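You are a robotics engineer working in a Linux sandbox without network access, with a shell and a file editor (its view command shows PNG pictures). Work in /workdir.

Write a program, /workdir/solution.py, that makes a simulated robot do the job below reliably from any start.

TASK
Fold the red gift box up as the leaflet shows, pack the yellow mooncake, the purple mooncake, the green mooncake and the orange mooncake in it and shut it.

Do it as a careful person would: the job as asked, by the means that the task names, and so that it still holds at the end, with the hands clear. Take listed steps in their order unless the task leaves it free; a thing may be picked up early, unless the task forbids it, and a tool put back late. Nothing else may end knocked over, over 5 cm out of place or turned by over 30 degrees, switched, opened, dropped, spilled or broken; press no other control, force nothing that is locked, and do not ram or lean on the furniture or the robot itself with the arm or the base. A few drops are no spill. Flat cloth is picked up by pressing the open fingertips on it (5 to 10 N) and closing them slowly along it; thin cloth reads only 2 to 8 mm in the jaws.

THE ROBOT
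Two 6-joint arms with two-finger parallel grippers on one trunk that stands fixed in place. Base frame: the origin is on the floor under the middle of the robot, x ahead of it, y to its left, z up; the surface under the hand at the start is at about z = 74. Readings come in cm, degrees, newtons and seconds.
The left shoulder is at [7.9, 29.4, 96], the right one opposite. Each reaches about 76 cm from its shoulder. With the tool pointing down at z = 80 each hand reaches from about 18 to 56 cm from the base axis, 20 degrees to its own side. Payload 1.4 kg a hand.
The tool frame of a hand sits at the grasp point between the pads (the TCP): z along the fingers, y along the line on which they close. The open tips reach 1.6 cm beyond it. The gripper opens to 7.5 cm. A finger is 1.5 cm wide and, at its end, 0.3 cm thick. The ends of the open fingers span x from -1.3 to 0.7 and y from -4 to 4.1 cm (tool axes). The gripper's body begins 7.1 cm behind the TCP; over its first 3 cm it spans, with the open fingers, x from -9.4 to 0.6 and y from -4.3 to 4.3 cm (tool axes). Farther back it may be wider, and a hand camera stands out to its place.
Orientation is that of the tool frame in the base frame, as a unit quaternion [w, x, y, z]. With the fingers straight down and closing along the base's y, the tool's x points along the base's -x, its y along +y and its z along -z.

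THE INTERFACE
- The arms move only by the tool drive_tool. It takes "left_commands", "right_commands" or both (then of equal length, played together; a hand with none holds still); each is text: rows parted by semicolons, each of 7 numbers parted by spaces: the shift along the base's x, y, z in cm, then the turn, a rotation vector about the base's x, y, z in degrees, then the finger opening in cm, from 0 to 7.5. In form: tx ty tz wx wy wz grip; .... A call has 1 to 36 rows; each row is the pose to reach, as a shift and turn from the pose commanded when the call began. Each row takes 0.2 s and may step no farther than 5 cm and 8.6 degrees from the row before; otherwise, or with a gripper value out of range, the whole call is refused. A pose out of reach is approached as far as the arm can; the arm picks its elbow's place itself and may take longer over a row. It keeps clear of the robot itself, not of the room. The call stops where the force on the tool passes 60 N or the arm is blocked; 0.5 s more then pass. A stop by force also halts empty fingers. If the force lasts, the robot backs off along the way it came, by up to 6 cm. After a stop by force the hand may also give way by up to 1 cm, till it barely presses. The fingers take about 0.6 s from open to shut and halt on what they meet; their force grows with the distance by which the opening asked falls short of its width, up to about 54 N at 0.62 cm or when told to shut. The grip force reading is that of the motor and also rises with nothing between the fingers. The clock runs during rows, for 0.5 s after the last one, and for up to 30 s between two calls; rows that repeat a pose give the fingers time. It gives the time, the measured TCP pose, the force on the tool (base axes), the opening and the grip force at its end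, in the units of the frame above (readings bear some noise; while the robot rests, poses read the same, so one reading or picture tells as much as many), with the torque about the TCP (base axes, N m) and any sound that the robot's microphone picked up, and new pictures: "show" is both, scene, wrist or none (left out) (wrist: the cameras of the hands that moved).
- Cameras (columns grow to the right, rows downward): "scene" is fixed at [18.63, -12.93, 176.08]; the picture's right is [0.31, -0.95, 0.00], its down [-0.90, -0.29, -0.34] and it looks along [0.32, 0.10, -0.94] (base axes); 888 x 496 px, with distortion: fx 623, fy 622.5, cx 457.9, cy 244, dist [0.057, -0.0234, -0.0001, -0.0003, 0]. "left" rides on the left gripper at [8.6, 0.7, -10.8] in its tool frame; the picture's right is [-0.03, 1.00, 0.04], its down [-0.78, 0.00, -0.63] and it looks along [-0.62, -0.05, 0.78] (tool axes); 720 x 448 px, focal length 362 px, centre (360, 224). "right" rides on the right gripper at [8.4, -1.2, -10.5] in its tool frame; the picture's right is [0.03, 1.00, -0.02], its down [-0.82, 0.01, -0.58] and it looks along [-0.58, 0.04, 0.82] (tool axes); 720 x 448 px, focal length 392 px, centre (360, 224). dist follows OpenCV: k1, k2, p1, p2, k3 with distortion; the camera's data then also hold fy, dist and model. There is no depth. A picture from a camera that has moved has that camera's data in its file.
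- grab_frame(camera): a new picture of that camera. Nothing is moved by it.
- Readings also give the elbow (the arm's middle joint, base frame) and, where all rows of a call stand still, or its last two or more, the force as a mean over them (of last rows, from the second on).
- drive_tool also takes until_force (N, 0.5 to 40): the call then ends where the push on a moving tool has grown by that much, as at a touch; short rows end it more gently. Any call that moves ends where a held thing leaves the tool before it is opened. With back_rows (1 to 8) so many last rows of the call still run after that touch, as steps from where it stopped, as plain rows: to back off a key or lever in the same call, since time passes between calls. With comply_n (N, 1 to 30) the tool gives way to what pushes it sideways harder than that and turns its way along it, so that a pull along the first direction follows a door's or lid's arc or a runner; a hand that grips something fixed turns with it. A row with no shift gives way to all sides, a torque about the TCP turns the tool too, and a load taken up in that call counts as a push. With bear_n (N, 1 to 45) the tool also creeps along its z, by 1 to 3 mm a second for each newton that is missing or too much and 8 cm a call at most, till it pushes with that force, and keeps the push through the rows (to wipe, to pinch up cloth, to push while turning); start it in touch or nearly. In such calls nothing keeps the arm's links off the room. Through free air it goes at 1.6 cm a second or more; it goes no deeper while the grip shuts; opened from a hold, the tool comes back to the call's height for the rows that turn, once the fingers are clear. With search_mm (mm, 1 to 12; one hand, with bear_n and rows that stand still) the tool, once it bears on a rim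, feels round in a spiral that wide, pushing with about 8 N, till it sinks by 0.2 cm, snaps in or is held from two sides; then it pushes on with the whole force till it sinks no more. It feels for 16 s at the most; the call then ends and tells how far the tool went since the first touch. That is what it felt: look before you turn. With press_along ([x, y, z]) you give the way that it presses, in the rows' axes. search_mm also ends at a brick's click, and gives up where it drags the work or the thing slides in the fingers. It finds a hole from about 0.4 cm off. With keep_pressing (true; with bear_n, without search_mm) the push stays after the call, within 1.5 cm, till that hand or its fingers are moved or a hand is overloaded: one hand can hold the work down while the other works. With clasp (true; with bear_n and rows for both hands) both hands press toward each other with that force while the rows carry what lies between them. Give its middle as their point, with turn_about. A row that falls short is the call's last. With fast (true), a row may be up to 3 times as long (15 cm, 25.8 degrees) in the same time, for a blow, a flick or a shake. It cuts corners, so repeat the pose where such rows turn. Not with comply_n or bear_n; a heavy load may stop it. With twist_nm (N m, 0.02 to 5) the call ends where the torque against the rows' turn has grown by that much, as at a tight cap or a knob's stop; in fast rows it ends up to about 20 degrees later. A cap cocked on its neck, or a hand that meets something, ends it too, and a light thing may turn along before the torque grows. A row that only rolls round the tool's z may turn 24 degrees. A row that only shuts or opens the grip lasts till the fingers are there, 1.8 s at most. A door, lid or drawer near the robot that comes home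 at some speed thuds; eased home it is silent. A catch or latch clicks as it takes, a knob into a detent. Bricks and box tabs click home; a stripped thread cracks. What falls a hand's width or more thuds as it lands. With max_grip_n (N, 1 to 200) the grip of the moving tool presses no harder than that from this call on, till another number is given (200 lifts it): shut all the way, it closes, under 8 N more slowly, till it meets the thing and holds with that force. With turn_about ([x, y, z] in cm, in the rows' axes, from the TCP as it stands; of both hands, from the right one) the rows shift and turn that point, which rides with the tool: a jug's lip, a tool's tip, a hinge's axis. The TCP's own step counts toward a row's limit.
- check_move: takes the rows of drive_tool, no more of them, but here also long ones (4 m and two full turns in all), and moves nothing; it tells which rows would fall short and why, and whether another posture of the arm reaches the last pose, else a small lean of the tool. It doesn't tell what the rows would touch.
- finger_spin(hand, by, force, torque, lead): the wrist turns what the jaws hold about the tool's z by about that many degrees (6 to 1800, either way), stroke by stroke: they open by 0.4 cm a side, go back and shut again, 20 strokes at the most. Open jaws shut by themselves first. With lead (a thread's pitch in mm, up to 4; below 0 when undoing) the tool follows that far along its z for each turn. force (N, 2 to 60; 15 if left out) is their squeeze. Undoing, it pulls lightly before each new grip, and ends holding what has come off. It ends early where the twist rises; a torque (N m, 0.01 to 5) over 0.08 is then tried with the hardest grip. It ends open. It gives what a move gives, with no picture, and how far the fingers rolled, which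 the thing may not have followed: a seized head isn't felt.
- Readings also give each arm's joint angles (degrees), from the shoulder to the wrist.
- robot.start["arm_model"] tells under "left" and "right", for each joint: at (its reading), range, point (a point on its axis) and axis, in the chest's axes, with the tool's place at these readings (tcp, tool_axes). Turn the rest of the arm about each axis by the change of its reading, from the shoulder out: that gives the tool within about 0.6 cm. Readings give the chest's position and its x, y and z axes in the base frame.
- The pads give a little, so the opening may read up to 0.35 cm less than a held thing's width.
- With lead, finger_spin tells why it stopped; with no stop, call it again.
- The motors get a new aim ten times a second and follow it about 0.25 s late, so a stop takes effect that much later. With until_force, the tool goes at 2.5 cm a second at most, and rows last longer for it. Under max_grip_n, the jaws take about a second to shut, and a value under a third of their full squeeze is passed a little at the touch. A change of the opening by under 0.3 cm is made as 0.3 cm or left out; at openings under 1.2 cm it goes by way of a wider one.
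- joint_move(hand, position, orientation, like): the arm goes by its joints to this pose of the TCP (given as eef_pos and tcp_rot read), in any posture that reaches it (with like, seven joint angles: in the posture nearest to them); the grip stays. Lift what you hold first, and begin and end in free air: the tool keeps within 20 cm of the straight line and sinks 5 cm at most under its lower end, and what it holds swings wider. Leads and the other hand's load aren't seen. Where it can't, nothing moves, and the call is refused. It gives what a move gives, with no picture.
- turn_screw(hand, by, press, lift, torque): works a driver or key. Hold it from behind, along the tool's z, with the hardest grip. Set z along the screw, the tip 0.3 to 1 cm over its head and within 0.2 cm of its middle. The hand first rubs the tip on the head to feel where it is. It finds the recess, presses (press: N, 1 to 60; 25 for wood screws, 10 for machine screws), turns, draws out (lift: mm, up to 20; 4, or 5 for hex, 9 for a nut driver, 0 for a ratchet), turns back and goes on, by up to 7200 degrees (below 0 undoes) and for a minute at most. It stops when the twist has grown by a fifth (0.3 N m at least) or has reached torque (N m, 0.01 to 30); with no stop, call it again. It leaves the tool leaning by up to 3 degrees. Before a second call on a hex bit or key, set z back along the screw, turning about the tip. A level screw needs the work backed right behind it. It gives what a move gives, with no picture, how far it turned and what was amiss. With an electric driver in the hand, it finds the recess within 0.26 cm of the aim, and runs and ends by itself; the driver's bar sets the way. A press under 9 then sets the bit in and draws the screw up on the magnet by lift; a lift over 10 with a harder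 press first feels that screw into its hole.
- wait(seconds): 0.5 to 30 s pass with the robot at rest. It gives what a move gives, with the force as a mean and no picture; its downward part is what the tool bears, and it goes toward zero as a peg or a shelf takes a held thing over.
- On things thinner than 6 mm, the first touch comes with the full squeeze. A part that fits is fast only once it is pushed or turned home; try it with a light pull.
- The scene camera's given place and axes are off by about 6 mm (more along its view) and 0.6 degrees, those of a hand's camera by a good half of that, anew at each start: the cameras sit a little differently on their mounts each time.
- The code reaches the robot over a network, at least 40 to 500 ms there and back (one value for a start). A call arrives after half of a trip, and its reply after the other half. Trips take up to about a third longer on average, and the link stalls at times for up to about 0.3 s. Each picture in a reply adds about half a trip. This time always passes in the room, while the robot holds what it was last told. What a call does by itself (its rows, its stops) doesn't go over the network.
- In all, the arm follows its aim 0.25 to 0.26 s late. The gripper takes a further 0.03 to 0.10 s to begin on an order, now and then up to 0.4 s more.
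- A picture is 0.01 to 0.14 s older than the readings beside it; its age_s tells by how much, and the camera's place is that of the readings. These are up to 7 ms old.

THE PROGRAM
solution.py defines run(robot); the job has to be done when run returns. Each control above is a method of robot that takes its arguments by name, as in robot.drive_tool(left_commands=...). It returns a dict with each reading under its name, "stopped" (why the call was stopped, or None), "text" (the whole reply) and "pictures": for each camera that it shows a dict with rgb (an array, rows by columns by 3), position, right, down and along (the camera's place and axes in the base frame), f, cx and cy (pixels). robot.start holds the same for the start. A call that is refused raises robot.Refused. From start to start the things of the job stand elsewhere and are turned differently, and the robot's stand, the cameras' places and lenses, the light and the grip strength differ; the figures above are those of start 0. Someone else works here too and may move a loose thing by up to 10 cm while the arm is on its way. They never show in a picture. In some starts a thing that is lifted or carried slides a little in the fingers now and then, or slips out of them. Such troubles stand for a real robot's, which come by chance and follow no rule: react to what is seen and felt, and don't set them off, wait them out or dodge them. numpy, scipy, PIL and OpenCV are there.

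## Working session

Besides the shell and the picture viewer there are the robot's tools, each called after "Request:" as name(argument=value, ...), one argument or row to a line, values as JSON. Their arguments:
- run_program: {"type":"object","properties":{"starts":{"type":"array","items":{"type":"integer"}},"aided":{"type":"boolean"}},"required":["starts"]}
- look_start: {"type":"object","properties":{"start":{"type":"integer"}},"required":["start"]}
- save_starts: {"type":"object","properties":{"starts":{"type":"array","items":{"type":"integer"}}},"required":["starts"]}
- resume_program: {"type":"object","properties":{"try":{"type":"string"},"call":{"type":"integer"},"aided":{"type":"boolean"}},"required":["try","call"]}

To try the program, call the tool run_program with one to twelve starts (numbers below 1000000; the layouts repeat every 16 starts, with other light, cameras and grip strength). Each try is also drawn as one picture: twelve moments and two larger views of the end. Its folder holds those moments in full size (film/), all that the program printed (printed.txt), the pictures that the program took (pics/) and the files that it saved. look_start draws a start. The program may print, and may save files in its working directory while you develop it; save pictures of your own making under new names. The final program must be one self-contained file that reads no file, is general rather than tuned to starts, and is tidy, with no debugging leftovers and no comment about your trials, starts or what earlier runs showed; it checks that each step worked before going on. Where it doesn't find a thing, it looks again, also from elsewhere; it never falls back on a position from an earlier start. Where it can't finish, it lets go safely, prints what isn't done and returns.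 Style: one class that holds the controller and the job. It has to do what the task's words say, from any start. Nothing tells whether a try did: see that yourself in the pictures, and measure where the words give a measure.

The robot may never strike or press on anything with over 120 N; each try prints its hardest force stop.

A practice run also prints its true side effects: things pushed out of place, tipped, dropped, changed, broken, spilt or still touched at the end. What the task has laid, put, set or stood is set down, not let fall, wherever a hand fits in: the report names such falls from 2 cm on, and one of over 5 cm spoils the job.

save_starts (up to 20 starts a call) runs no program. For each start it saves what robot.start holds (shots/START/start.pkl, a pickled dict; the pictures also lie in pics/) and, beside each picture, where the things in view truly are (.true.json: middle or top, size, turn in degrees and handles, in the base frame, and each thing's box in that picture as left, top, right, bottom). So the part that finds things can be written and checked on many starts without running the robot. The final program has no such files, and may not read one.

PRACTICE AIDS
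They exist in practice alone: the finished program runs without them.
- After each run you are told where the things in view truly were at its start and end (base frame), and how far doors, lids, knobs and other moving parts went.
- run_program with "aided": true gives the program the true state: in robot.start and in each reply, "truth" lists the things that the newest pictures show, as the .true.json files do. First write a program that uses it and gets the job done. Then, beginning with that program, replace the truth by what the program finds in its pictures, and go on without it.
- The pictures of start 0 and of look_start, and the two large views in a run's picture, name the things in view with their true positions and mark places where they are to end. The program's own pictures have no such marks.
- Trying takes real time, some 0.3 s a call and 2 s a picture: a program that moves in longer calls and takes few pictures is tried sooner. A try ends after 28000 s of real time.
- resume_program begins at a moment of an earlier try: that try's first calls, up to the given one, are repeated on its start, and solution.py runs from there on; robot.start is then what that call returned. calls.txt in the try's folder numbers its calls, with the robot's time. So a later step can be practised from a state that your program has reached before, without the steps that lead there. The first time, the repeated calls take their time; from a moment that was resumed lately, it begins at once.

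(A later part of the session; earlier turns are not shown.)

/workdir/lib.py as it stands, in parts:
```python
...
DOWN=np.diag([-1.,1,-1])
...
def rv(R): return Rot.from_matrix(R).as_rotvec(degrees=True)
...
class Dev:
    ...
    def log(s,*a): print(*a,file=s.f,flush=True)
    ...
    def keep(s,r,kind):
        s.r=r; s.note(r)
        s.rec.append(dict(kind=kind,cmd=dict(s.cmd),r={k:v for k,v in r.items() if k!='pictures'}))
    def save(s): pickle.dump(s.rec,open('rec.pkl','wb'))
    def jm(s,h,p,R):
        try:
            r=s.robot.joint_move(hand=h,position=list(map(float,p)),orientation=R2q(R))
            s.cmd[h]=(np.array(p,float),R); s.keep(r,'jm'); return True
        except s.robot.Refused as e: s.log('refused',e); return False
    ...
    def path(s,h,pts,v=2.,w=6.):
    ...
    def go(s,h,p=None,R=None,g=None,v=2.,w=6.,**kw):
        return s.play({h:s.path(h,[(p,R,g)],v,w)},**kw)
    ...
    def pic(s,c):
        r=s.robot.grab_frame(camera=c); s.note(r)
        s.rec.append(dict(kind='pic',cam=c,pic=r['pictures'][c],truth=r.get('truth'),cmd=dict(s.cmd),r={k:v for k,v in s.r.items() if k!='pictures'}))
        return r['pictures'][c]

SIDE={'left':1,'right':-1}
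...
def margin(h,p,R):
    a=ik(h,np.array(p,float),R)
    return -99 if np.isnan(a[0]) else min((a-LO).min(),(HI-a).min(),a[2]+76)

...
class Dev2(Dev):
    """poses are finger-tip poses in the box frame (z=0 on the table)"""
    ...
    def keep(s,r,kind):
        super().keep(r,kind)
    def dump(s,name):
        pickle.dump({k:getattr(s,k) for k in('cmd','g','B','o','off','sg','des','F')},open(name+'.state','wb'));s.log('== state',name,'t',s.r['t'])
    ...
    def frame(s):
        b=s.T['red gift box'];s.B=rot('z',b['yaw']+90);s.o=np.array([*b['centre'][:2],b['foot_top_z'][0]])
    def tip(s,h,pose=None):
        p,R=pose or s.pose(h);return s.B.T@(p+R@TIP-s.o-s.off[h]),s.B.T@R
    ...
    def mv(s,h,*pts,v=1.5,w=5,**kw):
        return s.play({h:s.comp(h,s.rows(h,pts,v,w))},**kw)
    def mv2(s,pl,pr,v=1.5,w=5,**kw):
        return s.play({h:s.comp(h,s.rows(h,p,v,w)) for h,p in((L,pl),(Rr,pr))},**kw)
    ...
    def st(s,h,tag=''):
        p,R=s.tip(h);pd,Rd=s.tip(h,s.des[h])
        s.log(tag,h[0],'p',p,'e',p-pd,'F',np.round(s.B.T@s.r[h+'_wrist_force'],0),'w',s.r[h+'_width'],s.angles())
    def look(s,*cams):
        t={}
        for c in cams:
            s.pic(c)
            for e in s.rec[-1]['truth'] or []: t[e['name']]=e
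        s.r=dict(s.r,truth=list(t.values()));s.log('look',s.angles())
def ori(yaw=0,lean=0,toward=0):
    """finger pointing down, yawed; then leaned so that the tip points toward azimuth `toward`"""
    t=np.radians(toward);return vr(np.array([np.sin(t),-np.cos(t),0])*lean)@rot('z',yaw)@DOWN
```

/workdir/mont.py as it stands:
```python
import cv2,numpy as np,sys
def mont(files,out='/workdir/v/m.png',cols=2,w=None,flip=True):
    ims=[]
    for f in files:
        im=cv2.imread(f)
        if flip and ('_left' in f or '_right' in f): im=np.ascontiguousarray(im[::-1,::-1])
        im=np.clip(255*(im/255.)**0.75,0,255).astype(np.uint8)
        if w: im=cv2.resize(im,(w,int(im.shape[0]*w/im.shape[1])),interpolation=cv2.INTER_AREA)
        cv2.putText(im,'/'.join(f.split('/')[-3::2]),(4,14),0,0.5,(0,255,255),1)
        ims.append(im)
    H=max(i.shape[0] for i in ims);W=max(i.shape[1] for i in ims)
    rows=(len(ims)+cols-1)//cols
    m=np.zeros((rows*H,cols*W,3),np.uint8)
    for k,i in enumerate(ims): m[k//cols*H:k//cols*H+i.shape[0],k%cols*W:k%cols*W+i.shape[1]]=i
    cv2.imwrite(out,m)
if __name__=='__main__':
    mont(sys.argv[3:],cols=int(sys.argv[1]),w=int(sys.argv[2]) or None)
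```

View /workdir/v/m.png

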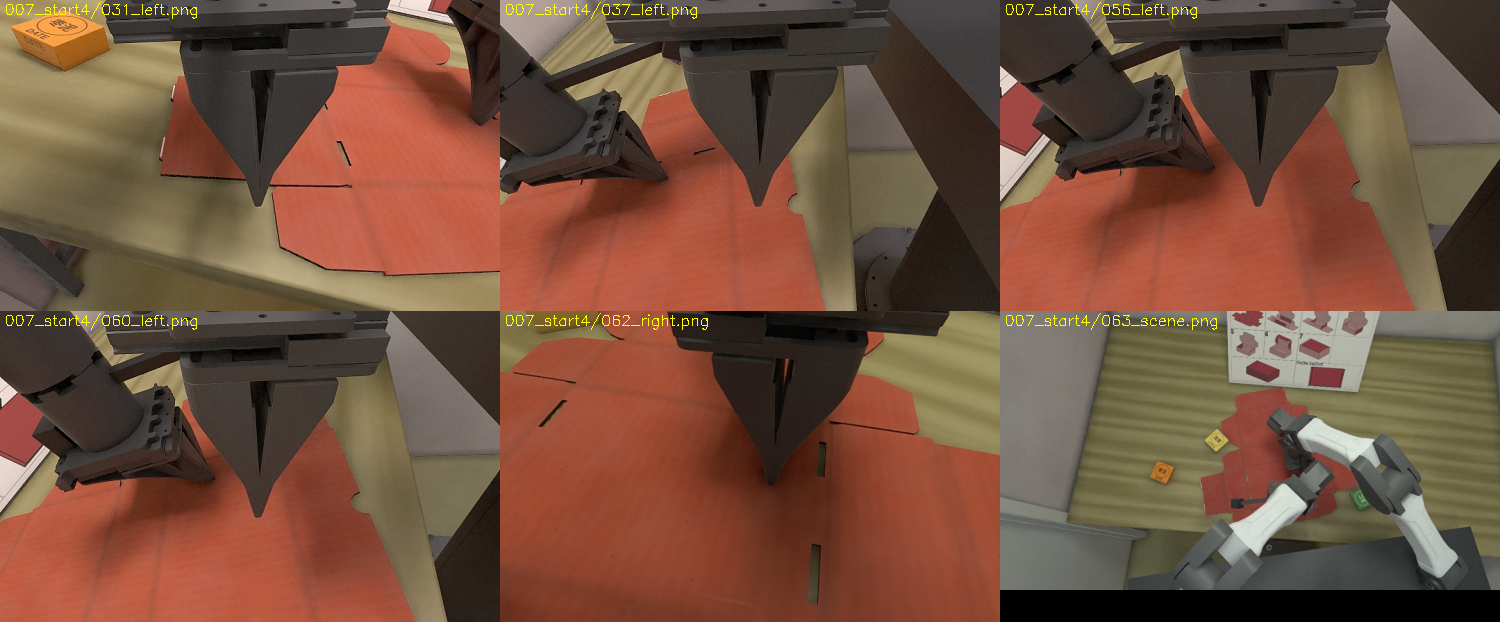

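```bash
cd /workdir; cat > solution.py <<'E'
import sys; sys.path.insert(0,'/workdir')
from lib import *
def run(robot):
    d=Dev2(robot);d.frame()
    d.mv2([([-9,20,12],ori(0),0)],[([2,-8,12],ori(60,25,90),0),([2,-8,3],)],v=3)
    d.mv(Rr,([2,-8,0],None,None,[0,0,-12]))
    def test(H,u,Ln,R):
        H=np.array(H,float);u=np.array(u,float);Z=np.array([0,0,1.])
        d.mv(L,(H+u*(Ln+1.5)+8*Z,R,0,[0,0,0]),(H+u*(Ln+1.5)+Z,))
        d.mv(L,(H+u*(Ln+1.5)-.3*Z,),v=.5);z=d.tip(L)[0][2];d.st(L,'down');H=H+z*Z
        d.mv(L,(H+u*(Ln-2.5),None,None,-1.5*Z),v=.4);d.st(L,'in');d.look(L)
        Ln=(d.tip(L)[0]-H)@u
        d.mv(L,(H+u*Ln,None,None,-4*u),v=1);d.st(L,'in')
        for a in (10,20,30):
            t=np.radians(a);d.mv(L,(H+u*Ln*np.cos(t)+Z*Ln*np.sin(t),None,None,-u*(5-a/8)),v=.4);d.st(L,a)
        for x in (2,0,-1.5,-3):
            d.mv(L,(H+u*x+Z*3,None,None,0*Z));d.st(L,x)
            d.mv(L,(H+u*(Ln+1)+Z*3,));d.st(L,'rel')
        d.keep(robot.wait(seconds=10),'w');d.st(L,'wait')
        d.mv(L,(H+u*x+Z*3,));d.st(L,x);d.look(L)
        d.keep(robot.wait(seconds=10),'w');d.st(L,'wait')
        d.mv(L,(H+u*(Ln+1)+Z*3,));d.st(L,'rel');d.look(L)
        d.mv(L,(H+u*(Ln+1)+Z*9,))
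    test([-9,9.5,0],[0,1,0],6,ori(0,10,-90))
    test([-6.4,5,0],[-1,0,0],6.3,ori(-90,5,0))
    d.look(Rr,'scene')
    d.save()
E
```

```text
(no output)
```

Request:
run_program(
  starts=[0],
  aided=true,
)

```text
start 0: the program ran to its end; ended at 113 s after 50 calls; force stops 0; side effects: moon box is still touched; picture: runs/008_start0/film.png
truly, at the start (base frame, cm): red gift box middle [41.1, 4.8, 74.2], turned -88.0 degrees; yellow mooncake middle [48.2, 31.4, 75.2], turned -49.0 degrees; red gift box inside top [41.5, 4.8, 74.3], turned -88.0 degrees; purple mooncake middle [59.1, -26.0, 75.2], turned -62.0 degrees; green mooncake middle [50.6, 41.9, 75.2], turned 158.0 degrees; orange mooncake middle [30.7, -20.9, 75.2], turned 83.0 degrees; red gift box right front ear middle [32.0, -7.8, 74.2], turned to -0.0 degrees (shut 90.0, open 0.0); red gift box front wall middle [31.6, 4.5, 74.2], turned to 0.0 degrees (shut 90.0, open 0.0); red gift box left front ear middle [31.3, 16.9, 74.2], turned to -0.0 degrees (shut 90.0, open 0.0); red gift box left wall top middle [40.6, 21.3, 74.2], turned to 0.0 degrees (shut 90.0, open 0.0); red gift box left outer wall middle [40.7, 17.8, 74.2], turned to 0.0 degrees (shut 90.0, open 0.0); red gift box left inner wall middle [40.5, 24.7, 74.2], turned to 0.0 degrees (shut 90.0, open 0.0); red gift box right outer wall middle [41.5, -8.2, 74.2], turned to 0.0 degrees (shut 90.0, open 0.0); red gift box right wall top middle [41.6, -11.7, 74.2], turned to 0.0 degrees (shut 90.0, open 0.0); red gift box right inner wall middle [41.7, -15.1, 74.2], turned to 0.0 degrees (shut 90.0, open 0.0); red gift box left back ear middle [50.1, 17.4, 74.2], turned to 0.0 degrees (shut 90.0, open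 0.0)
truly, at the end (base frame, cm): red gift box middle [41.1, 4.8, 74.2], turned -88.0 degrees; yellow mooncake middle [48.2, 31.4, 75.2], turned -49.0 degrees; red gift box inside top [41.5, 4.8, 74.3], turned -88.0 degrees; purple mooncake middle [59.1, -26.0, 75.2], turned -62.0 degrees; green mooncake middle [50.6, 41.9, 75.2], turned 158.0 degrees; orange mooncake middle [30.7, -20.9, 75.2], turned 83.0 degrees; red gift box right outer wall middle [41.5, -8.2, 74.2], turned to 0.0 degrees (shut 90.0, open 0.0); red gift box right wall top middle [41.6, -11.6, 74.2], turned to -0.0 degrees (shut 90.0, open 0.0); red gift box right back ear middle [50.9, -7.2, 74.2], turned to 0.0 degrees (shut 90.0, open 0.0); red gift box right inner wall middle [41.7, -15.1, 74.2], turned to -0.0 degrees (shut 90.0, open 0.0); red gift box right front ear middle [32.1, -7.8, 74.3], turned to 0.0 degrees (shut 90.0, open 0.0); red gift box front wall middle [31.6, 4.5, 74.3], turned to 1.2 degrees (shut 90.0, open 0.0); red gift box back wall middle [50.7, 5.1, 74.2], turned to 0.0 degrees (shut 90.0, open 0.0); red gift box left front ear middle [31.3, 16.9, 74.3], turned to -0.0 degrees (shut 90.0, open 0.0); red gift box right lid wing middle [60.5, -5.6, 74.2], turned to 0.0 degrees (shut 90.0, open 0.0); red gift box left outer wall middle [40.7, 17.8, 74.2], turned to -0.0 degrees (shut 90.0, open 0.0)
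truly, parts that move: red gift box right front ear turns from 90 (shut) to 0 (open) degrees: -0 at the start, -0 to -0 on the way, 0 at the end; red gift box front wall turns from 90 (shut) to 0 (open) degrees: 0 at the start, 0 to 1.2 on the way, 1.2 at the end; red gift box left front ear turns from 90 (shut) to 0 (open) degrees: -0 at the start, -0 to 6.2 on the way, -0 at the end; red gift box left wall top turns from 90 (shut) to 0 (open) degrees: 0 at the start, 0 to 0 on the way, 0 at the end; red gift box left outer wall turns from 90 (shut) to 0 (open) degrees: 0 at the start, 0 to 0 on the way, -0 at the end; red gift box left inner wall turns from 90 (shut) to 0 (open) degrees: 0 at the start, 0 to 0 on the way, 0 at the end; red gift box right outer wall turns from 90 (shut) to 0 (open) degrees: 0 at the start, 0 to 0 on the way, 0 at the end; red gift box right wall top turns from 90 (shut) to 0 (open) degrees: 0 at the start, 0 to 0 on the way, -0 at the end
```

```bash
cd /workdir; D=$(ls -d runs/* | tail -1); cat $D/log.txt | sed 's/box \[0.  0.  0.2\] yaw -8. tilt 0//'; python3 mont.py 3 500 $(ls $D/pics/*.png | tail -6)
```

```text
down l p [-9.4  17.27 -0.19] e [-0.4   0.27  0.11] F [0. 1. 7.] w 0.0  
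in l p [-9.15 15.44 -0.13] e [-0.15  2.44  0.05] F [-3.  8.  8.] w 0.0  
look  
in l p [-9.15 15.51 -0.1 ] e [-0.15  0.07  0.09] F [ 1.  3. -2.] w 0.0  
10 l p [-9.18 15.48  0.56] e [-0.18  0.13 -0.28] F [ 1.  4. -2.] w 0.0  lfe=6
20 l p [-8.48 14.1   2.13] e [ 0.52 -0.98  0.28] F [ 1.  0. -1.] w 0.0  
30 l p [-8.9  13.8   2.99] e [ 0.1  -0.84  0.2 ] F [-1.  0. -2.] w 0.0  
2 l p [-9.   11.25  2.73] e [ 0.   -0.25 -0.09] F [-2.  1.  1.] w 0.0  
rel l p [-9.26 16.43  2.73] e [-0.26 -0.02 -0.08] F [ 2.  0. -2.] w 0.0  
0 l p [-9.07  9.32  2.65] e [-0.07 -0.18 -0.16] F [-3.  2.  0.] w 0.0  
rel l p [-9.2  16.64  2.78] e [-0.2   0.2  -0.03] F [ 3. -2. -2.] w 0.0  
-1.5 l p [-8.99  7.91  2.91] e [ 0.01 -0.09  0.09] F [-2.  1.  1.] w 0.0  
rel l p [-9.47 16.5   2.7 ] e [-0.47  0.05 -0.11] F [ 3.  0. -1.] w 0.0  
-3 l p [-9.06  6.34  2.84] e [-0.06 -0.16  0.02] F [-2.  2.  2.] w 0.0  
rel l p [-9.04 16.62  2.56] e [-0.04  0.18 -0.25] F [ 3. -1. -3.] w 0.0  
wait l p [-9.03 16.67  2.57] e [-0.03  0.22 -0.24] F [ 2. -1. -2.] w 0.0  
-3 l p [-9.26  6.38  2.76] e [-0.26 -0.12 -0.06] F [-3.  2.  1.] w 0.0  
look  
wait l p [-9.27  6.42  2.74] e [-0.27 -0.08 -0.07] F [-3.  2.  1.] w 0.0  
rel l p [-9.23 16.69  2.75] e [-0.23  0.25 -0.06] F [ 2. -1. -1.] w 0.0  
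look  
down l p [-14.6    5.17   0.18] e [-0.4   0.17  0.48] F [-2.  1.  8.] w 0.0  
in l p [-12.66   5.53   0.14] e [-2.46  0.53 -0.04] F [-5.  1.  5.] w 0.0  
look  
in l p [-12.35   5.42   0.32] e [0.31 0.42 0.13] F [-0. -2. -1.] w 0.0  
10 l p [-10.8    4.24   1.79] e [ 1.76 -0.76  0.52] F [ 0.  1. -1.] w 0.0  fw=1
20 l p [-10.72   4.33   2.72] e [ 1.56 -0.67  0.39] F [-0. -0. -2.] w 0.0  fw=1
30 l p [-10.69   4.78   3.6 ] e [ 1.13 -0.22  0.29] F [-1. -0. -1.] w 0.0  fw=1
2 l p [-8.21  5.18  3.21] e [0.19 0.18 0.02] F [-2.  1.  1.] w 0.0  fw=1
rel l p [-13.89   5.31   3.21] e [-0.23  0.31  0.02] F [ 2. -2. -1.] w 0.0  fw=1
0 l p [-6.15  5.1   3.17] e [ 0.25  0.1  -0.02] F [-2.  3.  0.] w 0.0  fw=1
rel l p [-13.9    5.23   3.1 ] e [-0.25  0.23 -0.09] F [ 2. -2. -1.] w 0.0  fw=1
-1.5 l p [-4.69  5.    3.16] e [ 0.21 -0.   -0.03] F [-2.  2.  0.] w 0.0  fw=1
rel l p [-13.87   5.17   3.17] e [-0.21  0.17 -0.02] F [ 2. -2. -2.] w 0.0  fw=1
-3 l p [-3.09  5.    3.19] e [ 0.31 -0.    0.  ] F [-2.  1.  0.] w 0.0  fw=1
rel l p [-13.92   5.05   3.13] e [-0.26  0.05 -0.05] F [ 2. -3. -2.] w 0.0  fw=1
wait l p [-13.87   4.91   3.14] e [-0.21 -0.09 -0.05] F [ 2. -3. -0.] w 0.0  fw=1
-3 l p [-3.22  5.12  3.21] e [0.18 0.12 0.02] F [-3.  2.  1.] w 0.0  fw=1
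look  fw=1
wait l p [-3.39  5.29  3.17] e [ 0.01  0.29 -0.02] F [-3.  2.  1.] w 0.0  fw=1
rel l p [-13.86   5.11   2.96] e [-0.2   0.11 -0.22] F [ 2. -3. -1.] w 0.0  fw=1
look  fw=1
look  fw=1
```

View /workdir/v/m.png

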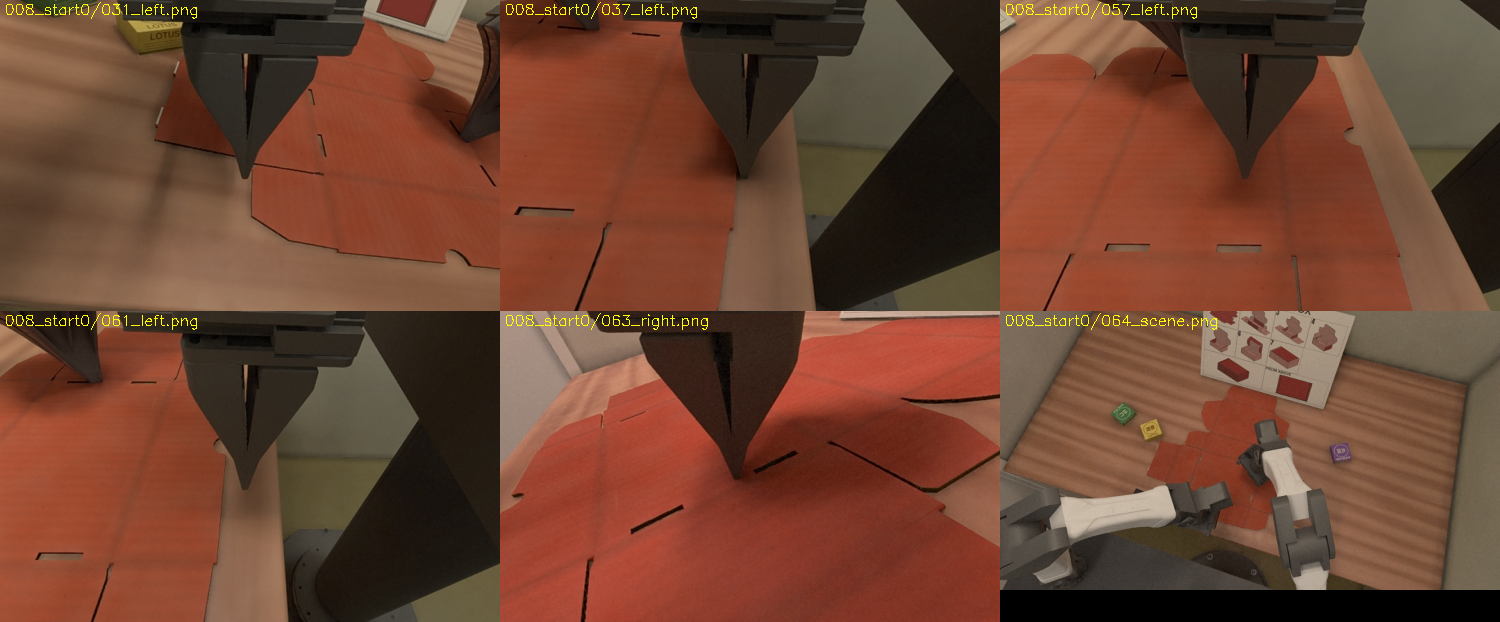

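```bash
cd /workdir; cat >> lib.py <<'E'
Z=np.array([0,0,1.])
def ang(d,n): return d.T[n]['now']
E
cat > solution.py <<'E'
import sys; sys.path.insert(0,'/workdir')
from lib import *
def run(robot):
    d=Dev2(robot);d.frame()
    d.mv2([([-9,20,12],ori(0),0)],[([2,-8,12],ori(60,25,90),0),([-3,-8,3],)],v=3)
    d.mv(Rr,([-3,-8,0],None,None,[0,0,-25]));d.st(Rr)
    def test(name,H,u,Ln,R,g,F):
        d.log('---',name,g,F)
        H=np.array(H,float);u=np.array(u,float)
        H=H-R[:,1]*np.sign(R[:,1]@u)*g/2
        d.mv(L,(H+u*(Ln+1.2)+4*Z,R,g,[0,0,0]),(H+u*(Ln+1.2)+Z,))
        d.mv(L,(H+u*(Ln+1.2)-.3*Z,),v=.5);H[2]=d.tip(L)[0][2]
        d.mv(L,(H+u*(Ln-2.5),None,None,-1.5*Z),v=.5);d.pic(L)
        Ln=(d.tip(L)[0]-H)@u
        d.mv(L,(H+u*Ln,None,None,-F*u-2*Z),v=1);d.st(L,'in')
        out=[]
        for a in (3,6,9,13,18,24,30):
            t=np.radians(a);e=u*np.cos(t)+Z*np.sin(t);d.mv(L,(H+e*Ln,None,None,-e*F),v=.25)
            p=d.tip(L)[0]-H;out.append('%d:(%.2f %.1f|%.1f)'%(a,np.hypot(p@u,p[2]),np.degrees(np.arctan2(p[2],p@u)),ang(d,name)))
            if np.hypot(p@u,p[2])<Ln-.8: break
        d.log(*out);d.look(L)
        d.mv(L,(H+e*(Ln+1.5),None,None,0*Z));d.st(L,'rel')
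    test('left front ear',[-9,9.5,0],[0,1,0],6,ori(0,10,-90),5,5)
    test('left front ear',[-9,9.5,0],[0,1,0],6,ori(0,5,-90),0,9)
    test('front wall',[-6.4,5,0],[-1,0,0],6.3,ori(-90,10,0),5,8)
    test('front wall',[-6.4,5,0],[-1,0,0],6.3,ori(-90,5,0),0,8)
    d.save()
E
```

```text
(no output)
```

Request:
run_program(
  starts=[0],
  aided=true,
)

```text
start 0: the program ran to its end; ended at 63 s after 46 calls; force stops 0; side effects: moon box is still touched; moon box right side is still touched; picture: runs/009_start0/film.png
truly, at the start (base frame, cm): red gift box middle [41.1, 4.8, 74.2], turned -88.0 degrees; yellow mooncake middle [48.2, 31.4, 75.2], turned -49.0 degrees; red gift box inside top [41.5, 4.8, 74.3], turned -88.0 degrees; purple mooncake middle [59.1, -26.0, 75.2], turned -62.0 degrees; green mooncake middle [50.6, 41.9, 75.2], turned 158.0 degrees; orange mooncake middle [30.7, -20.9, 75.2], turned 83.0 degrees; red gift box right front ear middle [32.0, -7.8, 74.2], turned to -0.0 degrees (shut 90.0, open 0.0); red gift box front wall middle [31.6, 4.5, 74.2], turned to 0.0 degrees (shut 90.0, open 0.0); red gift box left front ear middle [31.3, 16.9, 74.2], turned to -0.0 degrees (shut 90.0, open 0.0); red gift box left wall top middle [40.6, 21.3, 74.2], turned to 0.0 degrees (shut 90.0, open 0.0); red gift box left outer wall middle [40.7, 17.8, 74.2], turned to 0.0 degrees (shut 90.0, open 0.0); red gift box left inner wall middle [40.5, 24.7, 74.2], turned to 0.0 degrees (shut 90.0, open 0.0); red gift box right outer wall middle [41.5, -8.2, 74.2], turned to 0.0 degrees (shut 90.0, open 0.0); red gift box right wall top middle [41.6, -11.7, 74.2], turned to 0.0 degrees (shut 90.0, open 0.0); red gift box right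 inner wall middle [41.7, -15.1, 74.2], turned to 0.0 degrees (shut 90.0, open 0.0); red gift box left back ear middle [50.1, 17.4, 74.2], turned to 0.0 degrees (shut 90.0, open 0.0)
truly, at the end (base frame, cm): red gift box middle [41.4, 4.6, 74.2], turned -90.0 degrees; yellow mooncake middle [48.2, 31.4, 75.2], turned -49.0 degrees; red gift box inside top [41.8, 4.7, 74.4], turned -90.0 degrees; purple mooncake middle [59.1, -26.0, 75.2], turned -62.0 degrees; green mooncake middle [50.6, 41.9, 75.2], turned 158.0 degrees; orange mooncake middle [30.7, -20.9, 75.2], turned 83.0 degrees; red gift box right outer wall middle [41.4, -8.4, 74.2], turned to 0.3 degrees (shut 90.0, open 0.0); red gift box right front ear middle [32.0, -7.7, 74.3], turned to 0.2 degrees (shut 90.0, open 0.0); red gift box right wall top middle [41.4, -11.8, 74.2], turned to -0.0 degrees (shut 90.0, open 0.0); red gift box front wall middle [31.9, 4.6, 74.3], turned to 1.3 degrees (shut 90.0, open 0.0); red gift box left front ear middle [31.9, 16.9, 75.0], turned to 14.1 degrees (shut 90.0, open 0.0); red gift box right inner wall middle [41.5, -15.3, 74.2], turned to -0.0 degrees (shut 90.0, open 0.0); red gift box right back ear middle [50.8, -7.7, 74.2], turned to 0.3 degrees (shut 90.0, open 0.0); red gift box back wall middle [50.9, 4.7, 74.2], turned to -0.0 degrees (shut 90.0, open 0.0); red gift box left outer wall middle [41.3, 17.6, 74.2], turned to -0.0 degrees (shut 90.0, open 0.0); red gift box left wall top middle [41.3, 21.1, 74.2], turned to -0.0 degrees (shut 90.0, open 0.0)
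truly, parts that move: red gift box right front ear turns from 90 (shut) to 0 (open) degrees: -0 at the start, -0 to 0.2 on the way, 0.2 at the end; red gift box front wall turns from 90 (shut) to 0 (open) degrees: 0 at the start, 0 to 2 on the way, 1.3 at the end; red gift box left front ear turns from 90 (shut) to 0 (open) degrees: -0 at the start, -0 to 36.1 on the way, 14.1 at the end; red gift box left wall top turns from 90 (shut) to 0 (open) degrees: 0 at the start, 0 to 0 on the way, -0 at the end; red gift box left outer wall turns from 90 (shut) to 0 (open) degrees: 0 at the start, 0 to 0 on the way, -0 at the end; red gift box left inner wall turns from 90 (shut) to 0 (open) degrees: 0 at the start, 0 to 0 on the way, -0 at the end; red gift box right outer wall turns from 90 (shut) to 0 (open) degrees: 0 at the start, 0 to 0.3 on the way, 0.3 at the end; red gift box right wall top turns from 90 (shut) to 0 (open) degrees: 0 at the start, 0 to 0 on the way, -0 at the end
```

```bash
cd /workdir; D=$(ls -d runs/* | tail -1); cat $D/log.txt | sed 's/box \[0.  0.  0.2\] yaw -8. tilt 0//'; python3 mont.py 2 600 $(ls $D/pics/*.png | tail -7 | awk 'NR%2==1')
```

```text
 r p [-4.64 -9.36 -0.31] e [-1.64 -1.36 -0.31] F [-1. -2. 31.] w 0.0  
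--- left front ear 5 5
in l p [-9.24 12.77  0.38] e [-0.24  0.05  0.05] F [2. 3. 1.] w 5.07  
3:(5.71 0.9|0.1) 6:(5.74 3.4|2.2) 9:(5.73 5.3|4.2) 13:(5.74 10.0|8.4) 18:(5.77 14.9|13.0) 24:(5.75 21.4|19.4) 30:(5.78 26.8|24.9)
look  lfe=25
rel l p [-8.88 12.98  4.06] e [ 0.12 -0.27  0.14] F [ 3. -1. -1.] w 5.04  lfe=6
--- left front ear 0 9
in l p [-9.35 15.41 -0.07] e [-0.35 -0.09  0.06] F [2. 6. 1.] w 0.0  lfe=7
3:(5.91 2.1|7.8) 6:(5.90 3.9|9.9) 9:(5.85 7.2|13.0) 13:(5.80 12.3|18.1) 18:(5.74 17.5|23.1) 24:(5.66 25.4|30.6) 30:(5.64 31.2|36.1)
look box [-0.1  0.   0.2] yaw -88 tilt 0 lfe=36
rel l p [-9.1  15.76  3.66] e [-0.1  -0.24  0.04] F [ 2. -1. -1.] w 0.0 box [-0.1  0.   0.2] yaw -88 tilt 0 fw=1 lfe=14
--- front wall 5 8
in l p [-9.41  5.6   0.82] e [0.5  0.6  0.19] F [-3. -1.  2.] w 5.04  lfe=14
3:(5.14 3.3|0.1)
look box [ 0.3 -0.2  0.2] yaw -90 tilt 0 lfe=14
rel l p [-11.01   4.91   1.05] e [ 0.4  -0.09  0.03] F [ 2. -2. -2.] w 4.99 box [ 0.3 -0.2  0.2] yaw -90 tilt 0 fw=1 lfe=14
--- front wall 0 8
in l p [-11.82   5.32   0.34] e [1.29 0.32 0.17] F [-3. -0. -1.] w 0.0 box [ 0.3 -0.2  0.2] yaw -90 tilt 0 fw=1 lfe=14
3:(5.43 3.5|2.0)
look box [ 0.3 -0.2  0.2] yaw -90 tilt 0 fw=2 lfe=14
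rel l p [-14.42   4.87   0.44] e [ 0.18 -0.13 -0.17] F [ 1. -1. -2.] w 0.0 box [ 0.3 -0.2  0.2] yaw -90 tilt 0 fw=1 lfe=14
```

View /workdir/v/m.png

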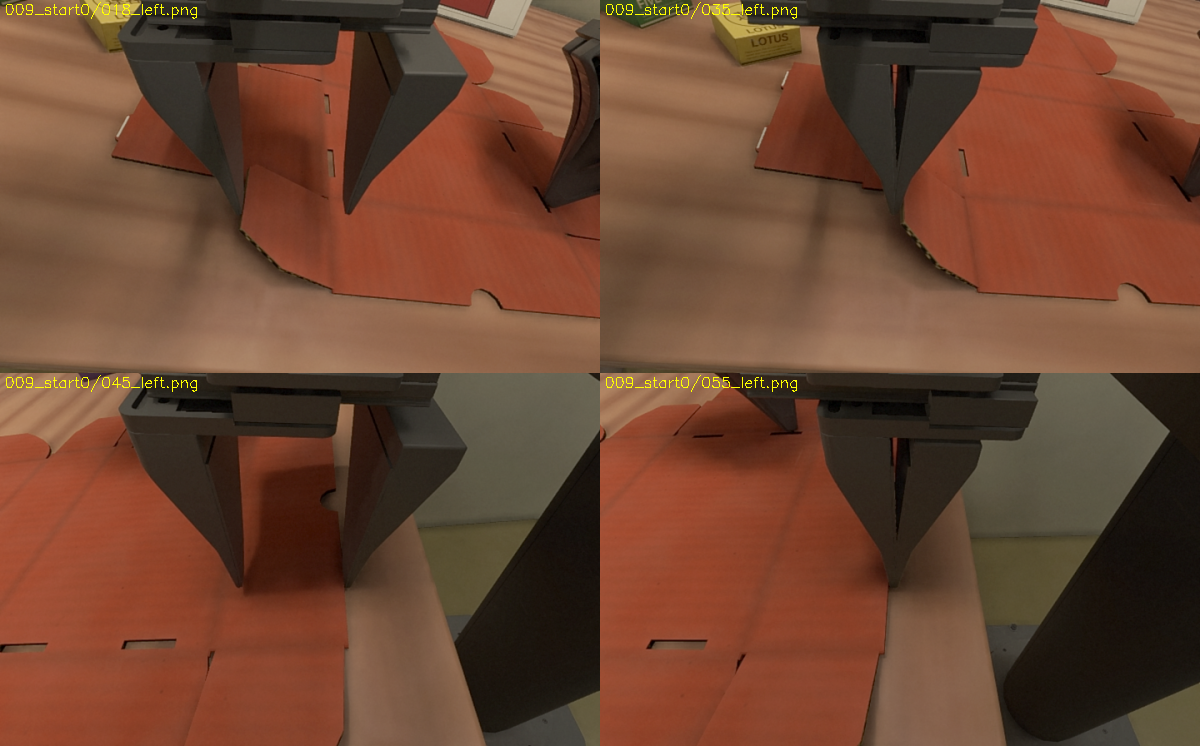

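```bash
cd /workdir; cat > solution.py <<'E'
import sys; sys.path.insert(0,'/workdir')
from lib import *
def run(robot):
    d=Dev2(robot);d.frame()
    d.mv2([([-9,20,12],ori(0),0)],[([3,-4,12],ori(90,20,120),0),([3,-1,3],)],v=3)
    d.mv(Rr,([3,-1,0],));d.mv(Rr,(None,None,None,[0,0,-20]));d.st(Rr)
    def test(name,H,u,Ln,R,g,F):
        d.log('---',name,g,F)
        H=np.array(H,float);u=np.array(u,float)
        H=H-R[:,1]*np.sign(R[:,1]@u)*g/2
        d.mv(L,(H+u*(Ln+1.2)+8*Z,R,g,[0,0,0]),(H+u*(Ln+1.2)+Z,))
        d.mv(L,(H+u*(Ln+1.2)-.3*Z,),v=.5);H[2]=d.tip(L)[0][2]
        d.mv(L,(H+u*(Ln-2.5),None,None,-1.5*Z),v=.5);d.pic(L)
        Ln=(d.tip(L)[0]-H)@u
        d.mv(L,(H+u*Ln,None,None,-F*u-2*Z),v=1);d.st(L,'in')
        out=[]
        for a in (3,6,9,13,18,24,30,40):
            t=np.radians(a);e=u*np.cos(t)+Z*np.sin(t);d.mv(L,(H+e*Ln,None,None,-e*F),v=.25)
            p=d.tip(L)[0]-H;out.append('%d:(%.2f %.1f|%.1f)'%(a,np.hypot(p@u,p[2]),np.degrees(np.arctan2(p[2],p@u)),ang(d,name)))
        d.log(*out);d.look(L)
        d.mv(L,(H+e*(Ln+1.),None,None,0*Z));d.st(L,'rel')
        d.mv(L,(H+u*(Ln+1)+.7*Z,),(H+u*(Ln-.5)+.7*Z,),(H+u*(Ln-2)+2*Z,),v=.5);d.st(L,'under')
        for x in (2,0,-1.5,-3,-4.5):
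            d.mv(L,(H+u*x+Z*3,None,None,0*Z),v=.7);d.st(L,x)
            d.mv(L,(H+u*(x+4)+Z*2.5,));d.st(L,'rel')
        d.mv(L,(H+u*4+Z*3,));d.look(L)
        d.keep(robot.wait(seconds=10),'w');d.st(L,'wait')
        d.mv(L,(H+u*x+Z*3,));d.st(L,x)
        d.keep(robot.wait(seconds=10),'w');d.st(L,'wait')
        d.mv(L,(H+u*(Ln+1)+Z*3,));d.st(L,'rel')
        d.mv(L,(H+u*(Ln+1)+Z*9,))
    test('front wall',[-6.4,2.5,0],[-1,0,0],6.3,ori(-90,5,0),0,8)
    test('left back ear',[9,9.5,0],[0,1,0],6,ori(0,5,-90),0,7)
    d.look(Rr)
    d.save()
E
```

```text
(no output)
```

Request:
run_program(
  starts=[0],
  aided=true,
)

```text
start 0: the program ran to its end; ended at 147 s after 70 calls; force stops 0; side effects: moon box is still touched; picture: runs/010_start0/film.png
truly, at the start (base frame, cm): red gift box middle [41.1, 4.8, 74.2], turned -88.0 degrees; yellow mooncake middle [48.2, 31.4, 75.2], turned -49.0 degrees; red gift box inside top [41.5, 4.8, 74.3], turned -88.0 degrees; purple mooncake middle [59.1, -26.0, 75.2], turned -62.0 degrees; green mooncake middle [50.6, 41.9, 75.2], turned 158.0 degrees; orange mooncake middle [30.7, -20.9, 75.2], turned 83.0 degrees; red gift box right front ear middle [32.0, -7.8, 74.2], turned to -0.0 degrees (shut 90.0, open 0.0); red gift box front wall middle [31.6, 4.5, 74.2], turned to 0.0 degrees (shut 90.0, open 0.0); red gift box left front ear middle [31.3, 16.9, 74.2], turned to -0.0 degrees (shut 90.0, open 0.0); red gift box left wall top middle [40.6, 21.3, 74.2], turned to 0.0 degrees (shut 90.0, open 0.0); red gift box left outer wall middle [40.7, 17.8, 74.2], turned to 0.0 degrees (shut 90.0, open 0.0); red gift box left inner wall middle [40.5, 24.7, 74.2], turned to 0.0 degrees (shut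 90.0, open 0.0); red gift box right outer wall middle [41.5, -8.2, 74.2], turned to 0.0 degrees (shut 90.0, open 0.0); red gift box right wall top middle [41.6, -11.7, 74.2], turned to 0.0 degrees (shut 90.0, open 0.0); red gift box right inner wall middle [41.7, -15.1, 74.2], turned to 0.0 degrees (shut 90.0, open 0.0); red gift box left back ear middle [50.1, 17.4, 74.2], turned to 0.0 degrees (shut 90.0, open 0.0)
truly, at the end (base frame, cm): red gift box middle [41.1, 4.8, 74.2], turned -88.0 degrees; yellow mooncake middle [48.2, 31.4, 75.2], turned -49.0 degrees; red gift box inside top [41.5, 4.8, 74.3], turned -88.0 degrees; purple mooncake middle [59.1, -26.0, 75.2], turned -62.0 degrees; green mooncake middle [50.6, 41.9, 75.2], turned 158.0 degrees; orange mooncake middle [30.7, -20.9, 75.2], turned 83.0 degrees; red gift box back wall middle [50.6, 5.1, 74.2], turned to 0.0 degrees (shut 90.0, open 0.0); red gift box right outer wall middle [41.5, -8.2, 74.2], turned to 0.0 degrees (shut 90.0, open 0.0); red gift box right back ear middle [50.9, -7.3, 74.2], turned to 0.0 degrees (shut 90.0, open 0.0); red gift box front wall middle [31.6, 4.5, 74.2], turned to -0.0 degrees (shut 90.0, open 0.0); red gift box right wall top middle [41.6, -11.7, 74.2], turned to -0.0 degrees (shut 90.0, open 0.0); red gift box left outer wall middle [40.7, 17.8, 74.2], turned to 0.0 degrees (shut 90.0, open 0.0); red gift box left back ear middle [50.1, 17.4, 74.2], turned to 0.0 degrees (shut 90.0, open 0.0); red gift box lid middle [60.0, 5.4, 74.2], turned to -0.0 degrees (shut 90.0, open 0.0); red gift box right front ear middle [32.0, -7.8, 74.2], turned to 0.0 degrees (shut 90.0, open 0.0); red gift box right inner wall middle [41.7, -15.1, 74.2], turned to -0.0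 degrees (shut 90.0, open 0.0)
truly, parts that move: red gift box right front ear turns from 90 (shut) to 0 (open) degrees: -0 at the start, -0 to -0 on the way, 0 at the end; red gift box front wall turns from 90 (shut) to 0 (open) degrees: 0 at the start, 0 to 0 on the way, -0 at the end; red gift box left front ear turns from 90 (shut) to 0 (open) degrees: -0 at the start, -0 to -0 on the way, -0 at the end; red gift box left wall top turns from 90 (shut) to 0 (open) degrees: 0 at the start, 0 to 0 on the way, -0 at the end; red gift box left outer wall turns from 90 (shut) to 0 (open) degrees: 0 at the start, 0 to 0 on the way, 0 at the end; red gift box left inner wall turns from 90 (shut) to 0 (open) degrees: 0 at the start, 0 to 0 on the way, -0 at the end; red gift box right outer wall turns from 90 (shut) to 0 (open) degrees: 0 at the start, 0 to 0 on the way, 0 at the end; red gift box right wall top turns from 90 (shut) to 0 (open) degrees: 0 at the start, 0 to 0 on the way, -0 at the end
```

```bash
cd /workdir; D=$(ls -d runs/* | tail -1); cat $D/log.txt | sed 's/box \[0.  0.  0.2\] yaw -8. tilt 0//'; python3 mont.py 3 500 $(ls $D/pics/*.png | tail -6)
```

```text
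 r p [ 2.22 -1.68  0.07] e [-0.78 -0.68  0.07] F [ 2.  1. 25.] w 0.0  
--- front wall 0 8
   !! {'left hand out of reach, approached as far as the arm can': 'row 15 (row 15: the arm would meet the other arm; short by 0.3 cm and 1.0 degrees)'}
   !! {'left hand out of reach, approached as far as the arm can': 'row 5 (row 5: the arm would meet the other arm; short by 1.4 cm and 2.0 degrees)'}
in l p [-4.12  4.98 16.49] e [4.02 2.48 8.61] F [-6.  4. -0.] w 0.0  
3:(9.06 104.3|-0.0) 6:(9.19 104.1|-0.0) 9:(9.20 104.1|-0.0) 13:(9.37 103.8|-0.0) 18:(9.44 103.5|-0.0) 24:(9.44 103.4|-0.0) 30:(9.57 102.8|-0.0) 40:(9.70 102.3|-0.0)
look  
rel l p [-7.85  5.95 17.76] e [0.65 3.45 8.11] F [ 3. -2.  0.] w 0.0  
under l p [-5.46  5.76 17.91] e [0.68 3.26 8.03] F [-3.  2. -1.] w 0.0  
2 l p [-7.77  5.87 18.95] e [0.63 3.37 8.07] F [ 2. -2.  0.] w 0.0  
rel l p [-11.87   5.76  18.63] e [0.53 3.26 8.25] F [ 3. -1.  0.] w 0.0  
0 l p [-5.94  5.81 18.85] e [0.46 3.31 7.97] F [-3.  3. -1.] w 0.0  
rel l p [-9.93  5.88 18.53] e [0.47 3.38 8.15] F [ 3. -2.  1.] w 0.0  
-1.5 l p [-5.34  6.06 19.04] e [-0.44  3.56  8.16] F [-5.  3. -1.] w 0.0  
rel l p [-8.5   5.69 18.55] e [0.4  3.19 8.17] F [ 3. -2.  1.] w 0.0  
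-3 l p [-5.17  6.38 19.16] e [-1.77  3.88  8.28] F [-9.  3. -0.] w 0.0  
rel l p [-7.12  5.46 18.48] e [0.28 2.96 8.1 ] F [ 4. -3.  1.] w 0.0  
-4.5 l p [-4.66  6.66 19.33] e [-2.76  4.16  8.44] F [-11.   5.  -1.] w 0.0  
rel l p [-5.71  5.45 18.44] e [0.19 2.95 8.06] F [ 3. -2.  0.] w 0.0  
look  
wait l p [-9.86  5.41 18.97] e [0.54 2.91 8.09] F [ 3. -2.  1.] w 0.0  
-4.5 l p [-4.53  6.6  19.5 ] e [-2.63  4.1   8.62] F [-9.  3. -1.] w 0.0  
wait l p [-4.42  6.68 19.46] e [-2.52  4.18  8.58] F [-9.  4.  0.] w 0.0  
rel l p [-8.8   5.42 18.98] e [0.35 2.92 8.1 ] F [ 3. -2.  1.] w 0.0  
--- left back ear 0 7
in l p [ 9.77 15.38 16.26] e [ 0.77 -0.7   8.36] F [ 5. -1.  1.] w 0.0  
   !! {'left hand out of reach, approached as far as the arm can': 'row 2 (row 2: joint 4 at its end (1 is at the shoulder); short by 0.3 cm and 1.0 degrees)'}
3:(10.97 58.5|0.0) 6:(12.26 62.6|0.0) 9:(12.28 62.5|0.0) 13:(12.89 64.5|0.0) 18:(12.78 64.5|0.0) 24:(12.72 65.5|0.0) 30:(12.70 65.9|0.0) 40:(12.50 67.1|0.0)
look  
   !! {'left hand out of reach, approached as far as the arm can': 'row 1 (row 1: joint 4 at its end (1 is at the shoulder); short by 1.4 cm and 1.0 degrees)'}
rel l p [ 9.57 14.37 19.41] e [ 0.57 -0.94  6.64] F [0. 0. 0.] w 0.0  
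under l p [ 8.84 12.63 15.02] e [-0.16 -1.46  5.13] F [-7.  2. -1.] w 0.0  
2 l p [ 8.75  9.98 15.94] e [-0.25 -1.52  5.05] F [-6.  2. -1.] w 0.0  
rel l p [ 8.91 14.48 14.88] e [-0.09 -1.02  4.49] F [ 5. -1.  1.] w 0.0  
0 l p [ 8.86  8.07 15.96] e [-0.14 -1.43  5.07] F [-7.  2. -1.] w 0.0  
rel l p [ 8.96 12.38 14.89] e [-0.04 -1.12  4.5 ] F [ 7. -0.  1.] w 0.0  
-1.5 l p [ 8.79  6.67 16.01] e [-0.21 -1.33  5.12] F [-7.  3. -1.] w 0.0  
rel l p [ 8.97 11.06 14.91] e [-0.03 -0.94  4.52] F [ 7. -1.  1.] w 0.0  
-3 l p [ 8.86  5.07 16.01] e [-0.14 -1.43  5.12] F [-6.  2. -2.] w 0.0  
rel l p [ 8.81  9.38 15.15] e [-0.19 -1.12  4.76] F [ 6. -2.  1.] w 0.0  
-4.5 l p [ 8.85  4.22 16.01] e [-0.15 -0.78  5.12] F [-3.  3.  0.] w 0.0  
rel l p [ 8.93  8.17 14.93] e [-0.07 -0.83  4.53] F [ 6. -2.  0.] w 0.0  
look  
wait l p [ 8.97 12.59 15.13] e [-0.03 -0.91  4.24] F [ 7. -1.  1.] w 0.0  
-4.5 l p [ 9.22  4.36 15.85] e [ 0.22 -0.64  4.96] F [0. 2. 0.] w 0.0  
wait l p [ 9.21  4.34 15.86] e [ 0.21 -0.66  4.97] F [-0.  2.  1.] w 0.0  
rel l p [ 8.96 16.28 15.33] e [-0.04 -0.8   4.43] F [ 6. -0.  1.] w 0.0  
   !! {'left hand out of reach, approached as far as the arm can': 'row 2 (row 2: joint 4 at its end (1 is at the shoulder); short by 0.5 cm and 0.0 degrees)'}
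look  
```

View /workdir/v/m.png

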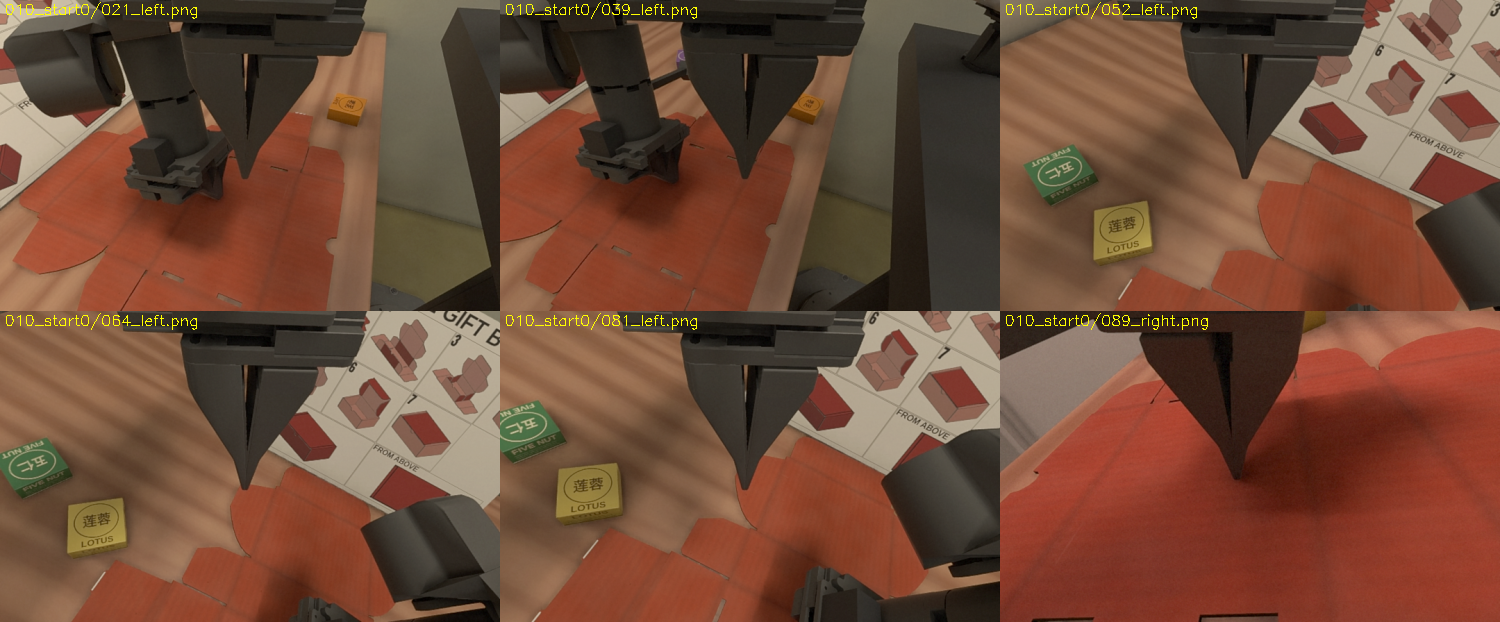

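```bash
cd /workdir; cat > solution.py <<'E'
import sys; sys.path.insert(0,'/workdir')
from lib import *
def run(robot):
    d=Dev2(robot);rng=np.random.default_rng(1)
    d.jm(L,[36,30,86],DOWN);d.jm(Rr,[36,-30,86],DOWN)
    def txt(h,rows):
        p0,R0=d.cmd[h];return ';'.join(' '.join('%.3f'%x for x in [*(p-p0),*rv(R@R0.T),g]) for p,R,g in rows)
    out=[];t0=time.time()
    for g,N in ((0,260),(7.5,60)):
      d.go(L,g=g);d.go(Rr,g=g)
      n=0
      while n<N:
        c=np.array([rng.uniform(36,48),rng.uniform(-8,8),rng.uniform(76,82)])
        Rl=ori(rng.uniform(-140,70),rng.uniform(0,65),-90+rng.uniform(-70,70));Rq=ori(rng.uniform(-70,140),rng.uniform(0,65),90+rng.uniform(-70,70))
        o=np.array([rng.uniform(-7,7),0,rng.uniform(-3,3)])
        s0=rng.uniform(8,12)
        A=[(c+o+[0,s0-.35*k,0],Rl,g) for k in range(36)];B=[(c-o-[0,s0-.35*k,0],Rq,g) for k in range(36)]
        if min(margin(h,*v[k][:2]) for h,v in((L,A),(Rr,B)) for k in(0,35))<3: continue
        r=robot.check_move(left_commands=txt(L,A),right_commands=txt(Rr,B));n+=1
        out.append(('arms',A,B,r['text']))
        if n<6:d.log(r['text'])
    d.go(L,g=0);d.go(Rr,g=0);n=0
    while n<120:
        h=(L,Rr)[n%2];k=SIDE[h]
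        c=np.array([rng.uniform(28,34),k*rng.uniform(-12,45),rng.uniform(75,88)])
        R=ori(k*rng.uniform(-160,60),rng.uniform(0,50),-k*(70+rng.uniform(-80,80)))
        A=[(c-[.7*j,0,0],R,0) for j in range(36)]
        A=A[:([j for j in range(36) if margin(h,*A[j][:2])<1]+[36])[0]]
        if len(A)<12: continue
        r=robot.check_move(**{h+'_commands':txt(h,A)});n+=1
        out.append((h,A,None,r['text']))
        if n<6:d.log(r['text'])
    d.log(time.time()-t0)
    pickle.dump(out,open('chk.pkl','wb'))
E
```

```text
(no output)
```

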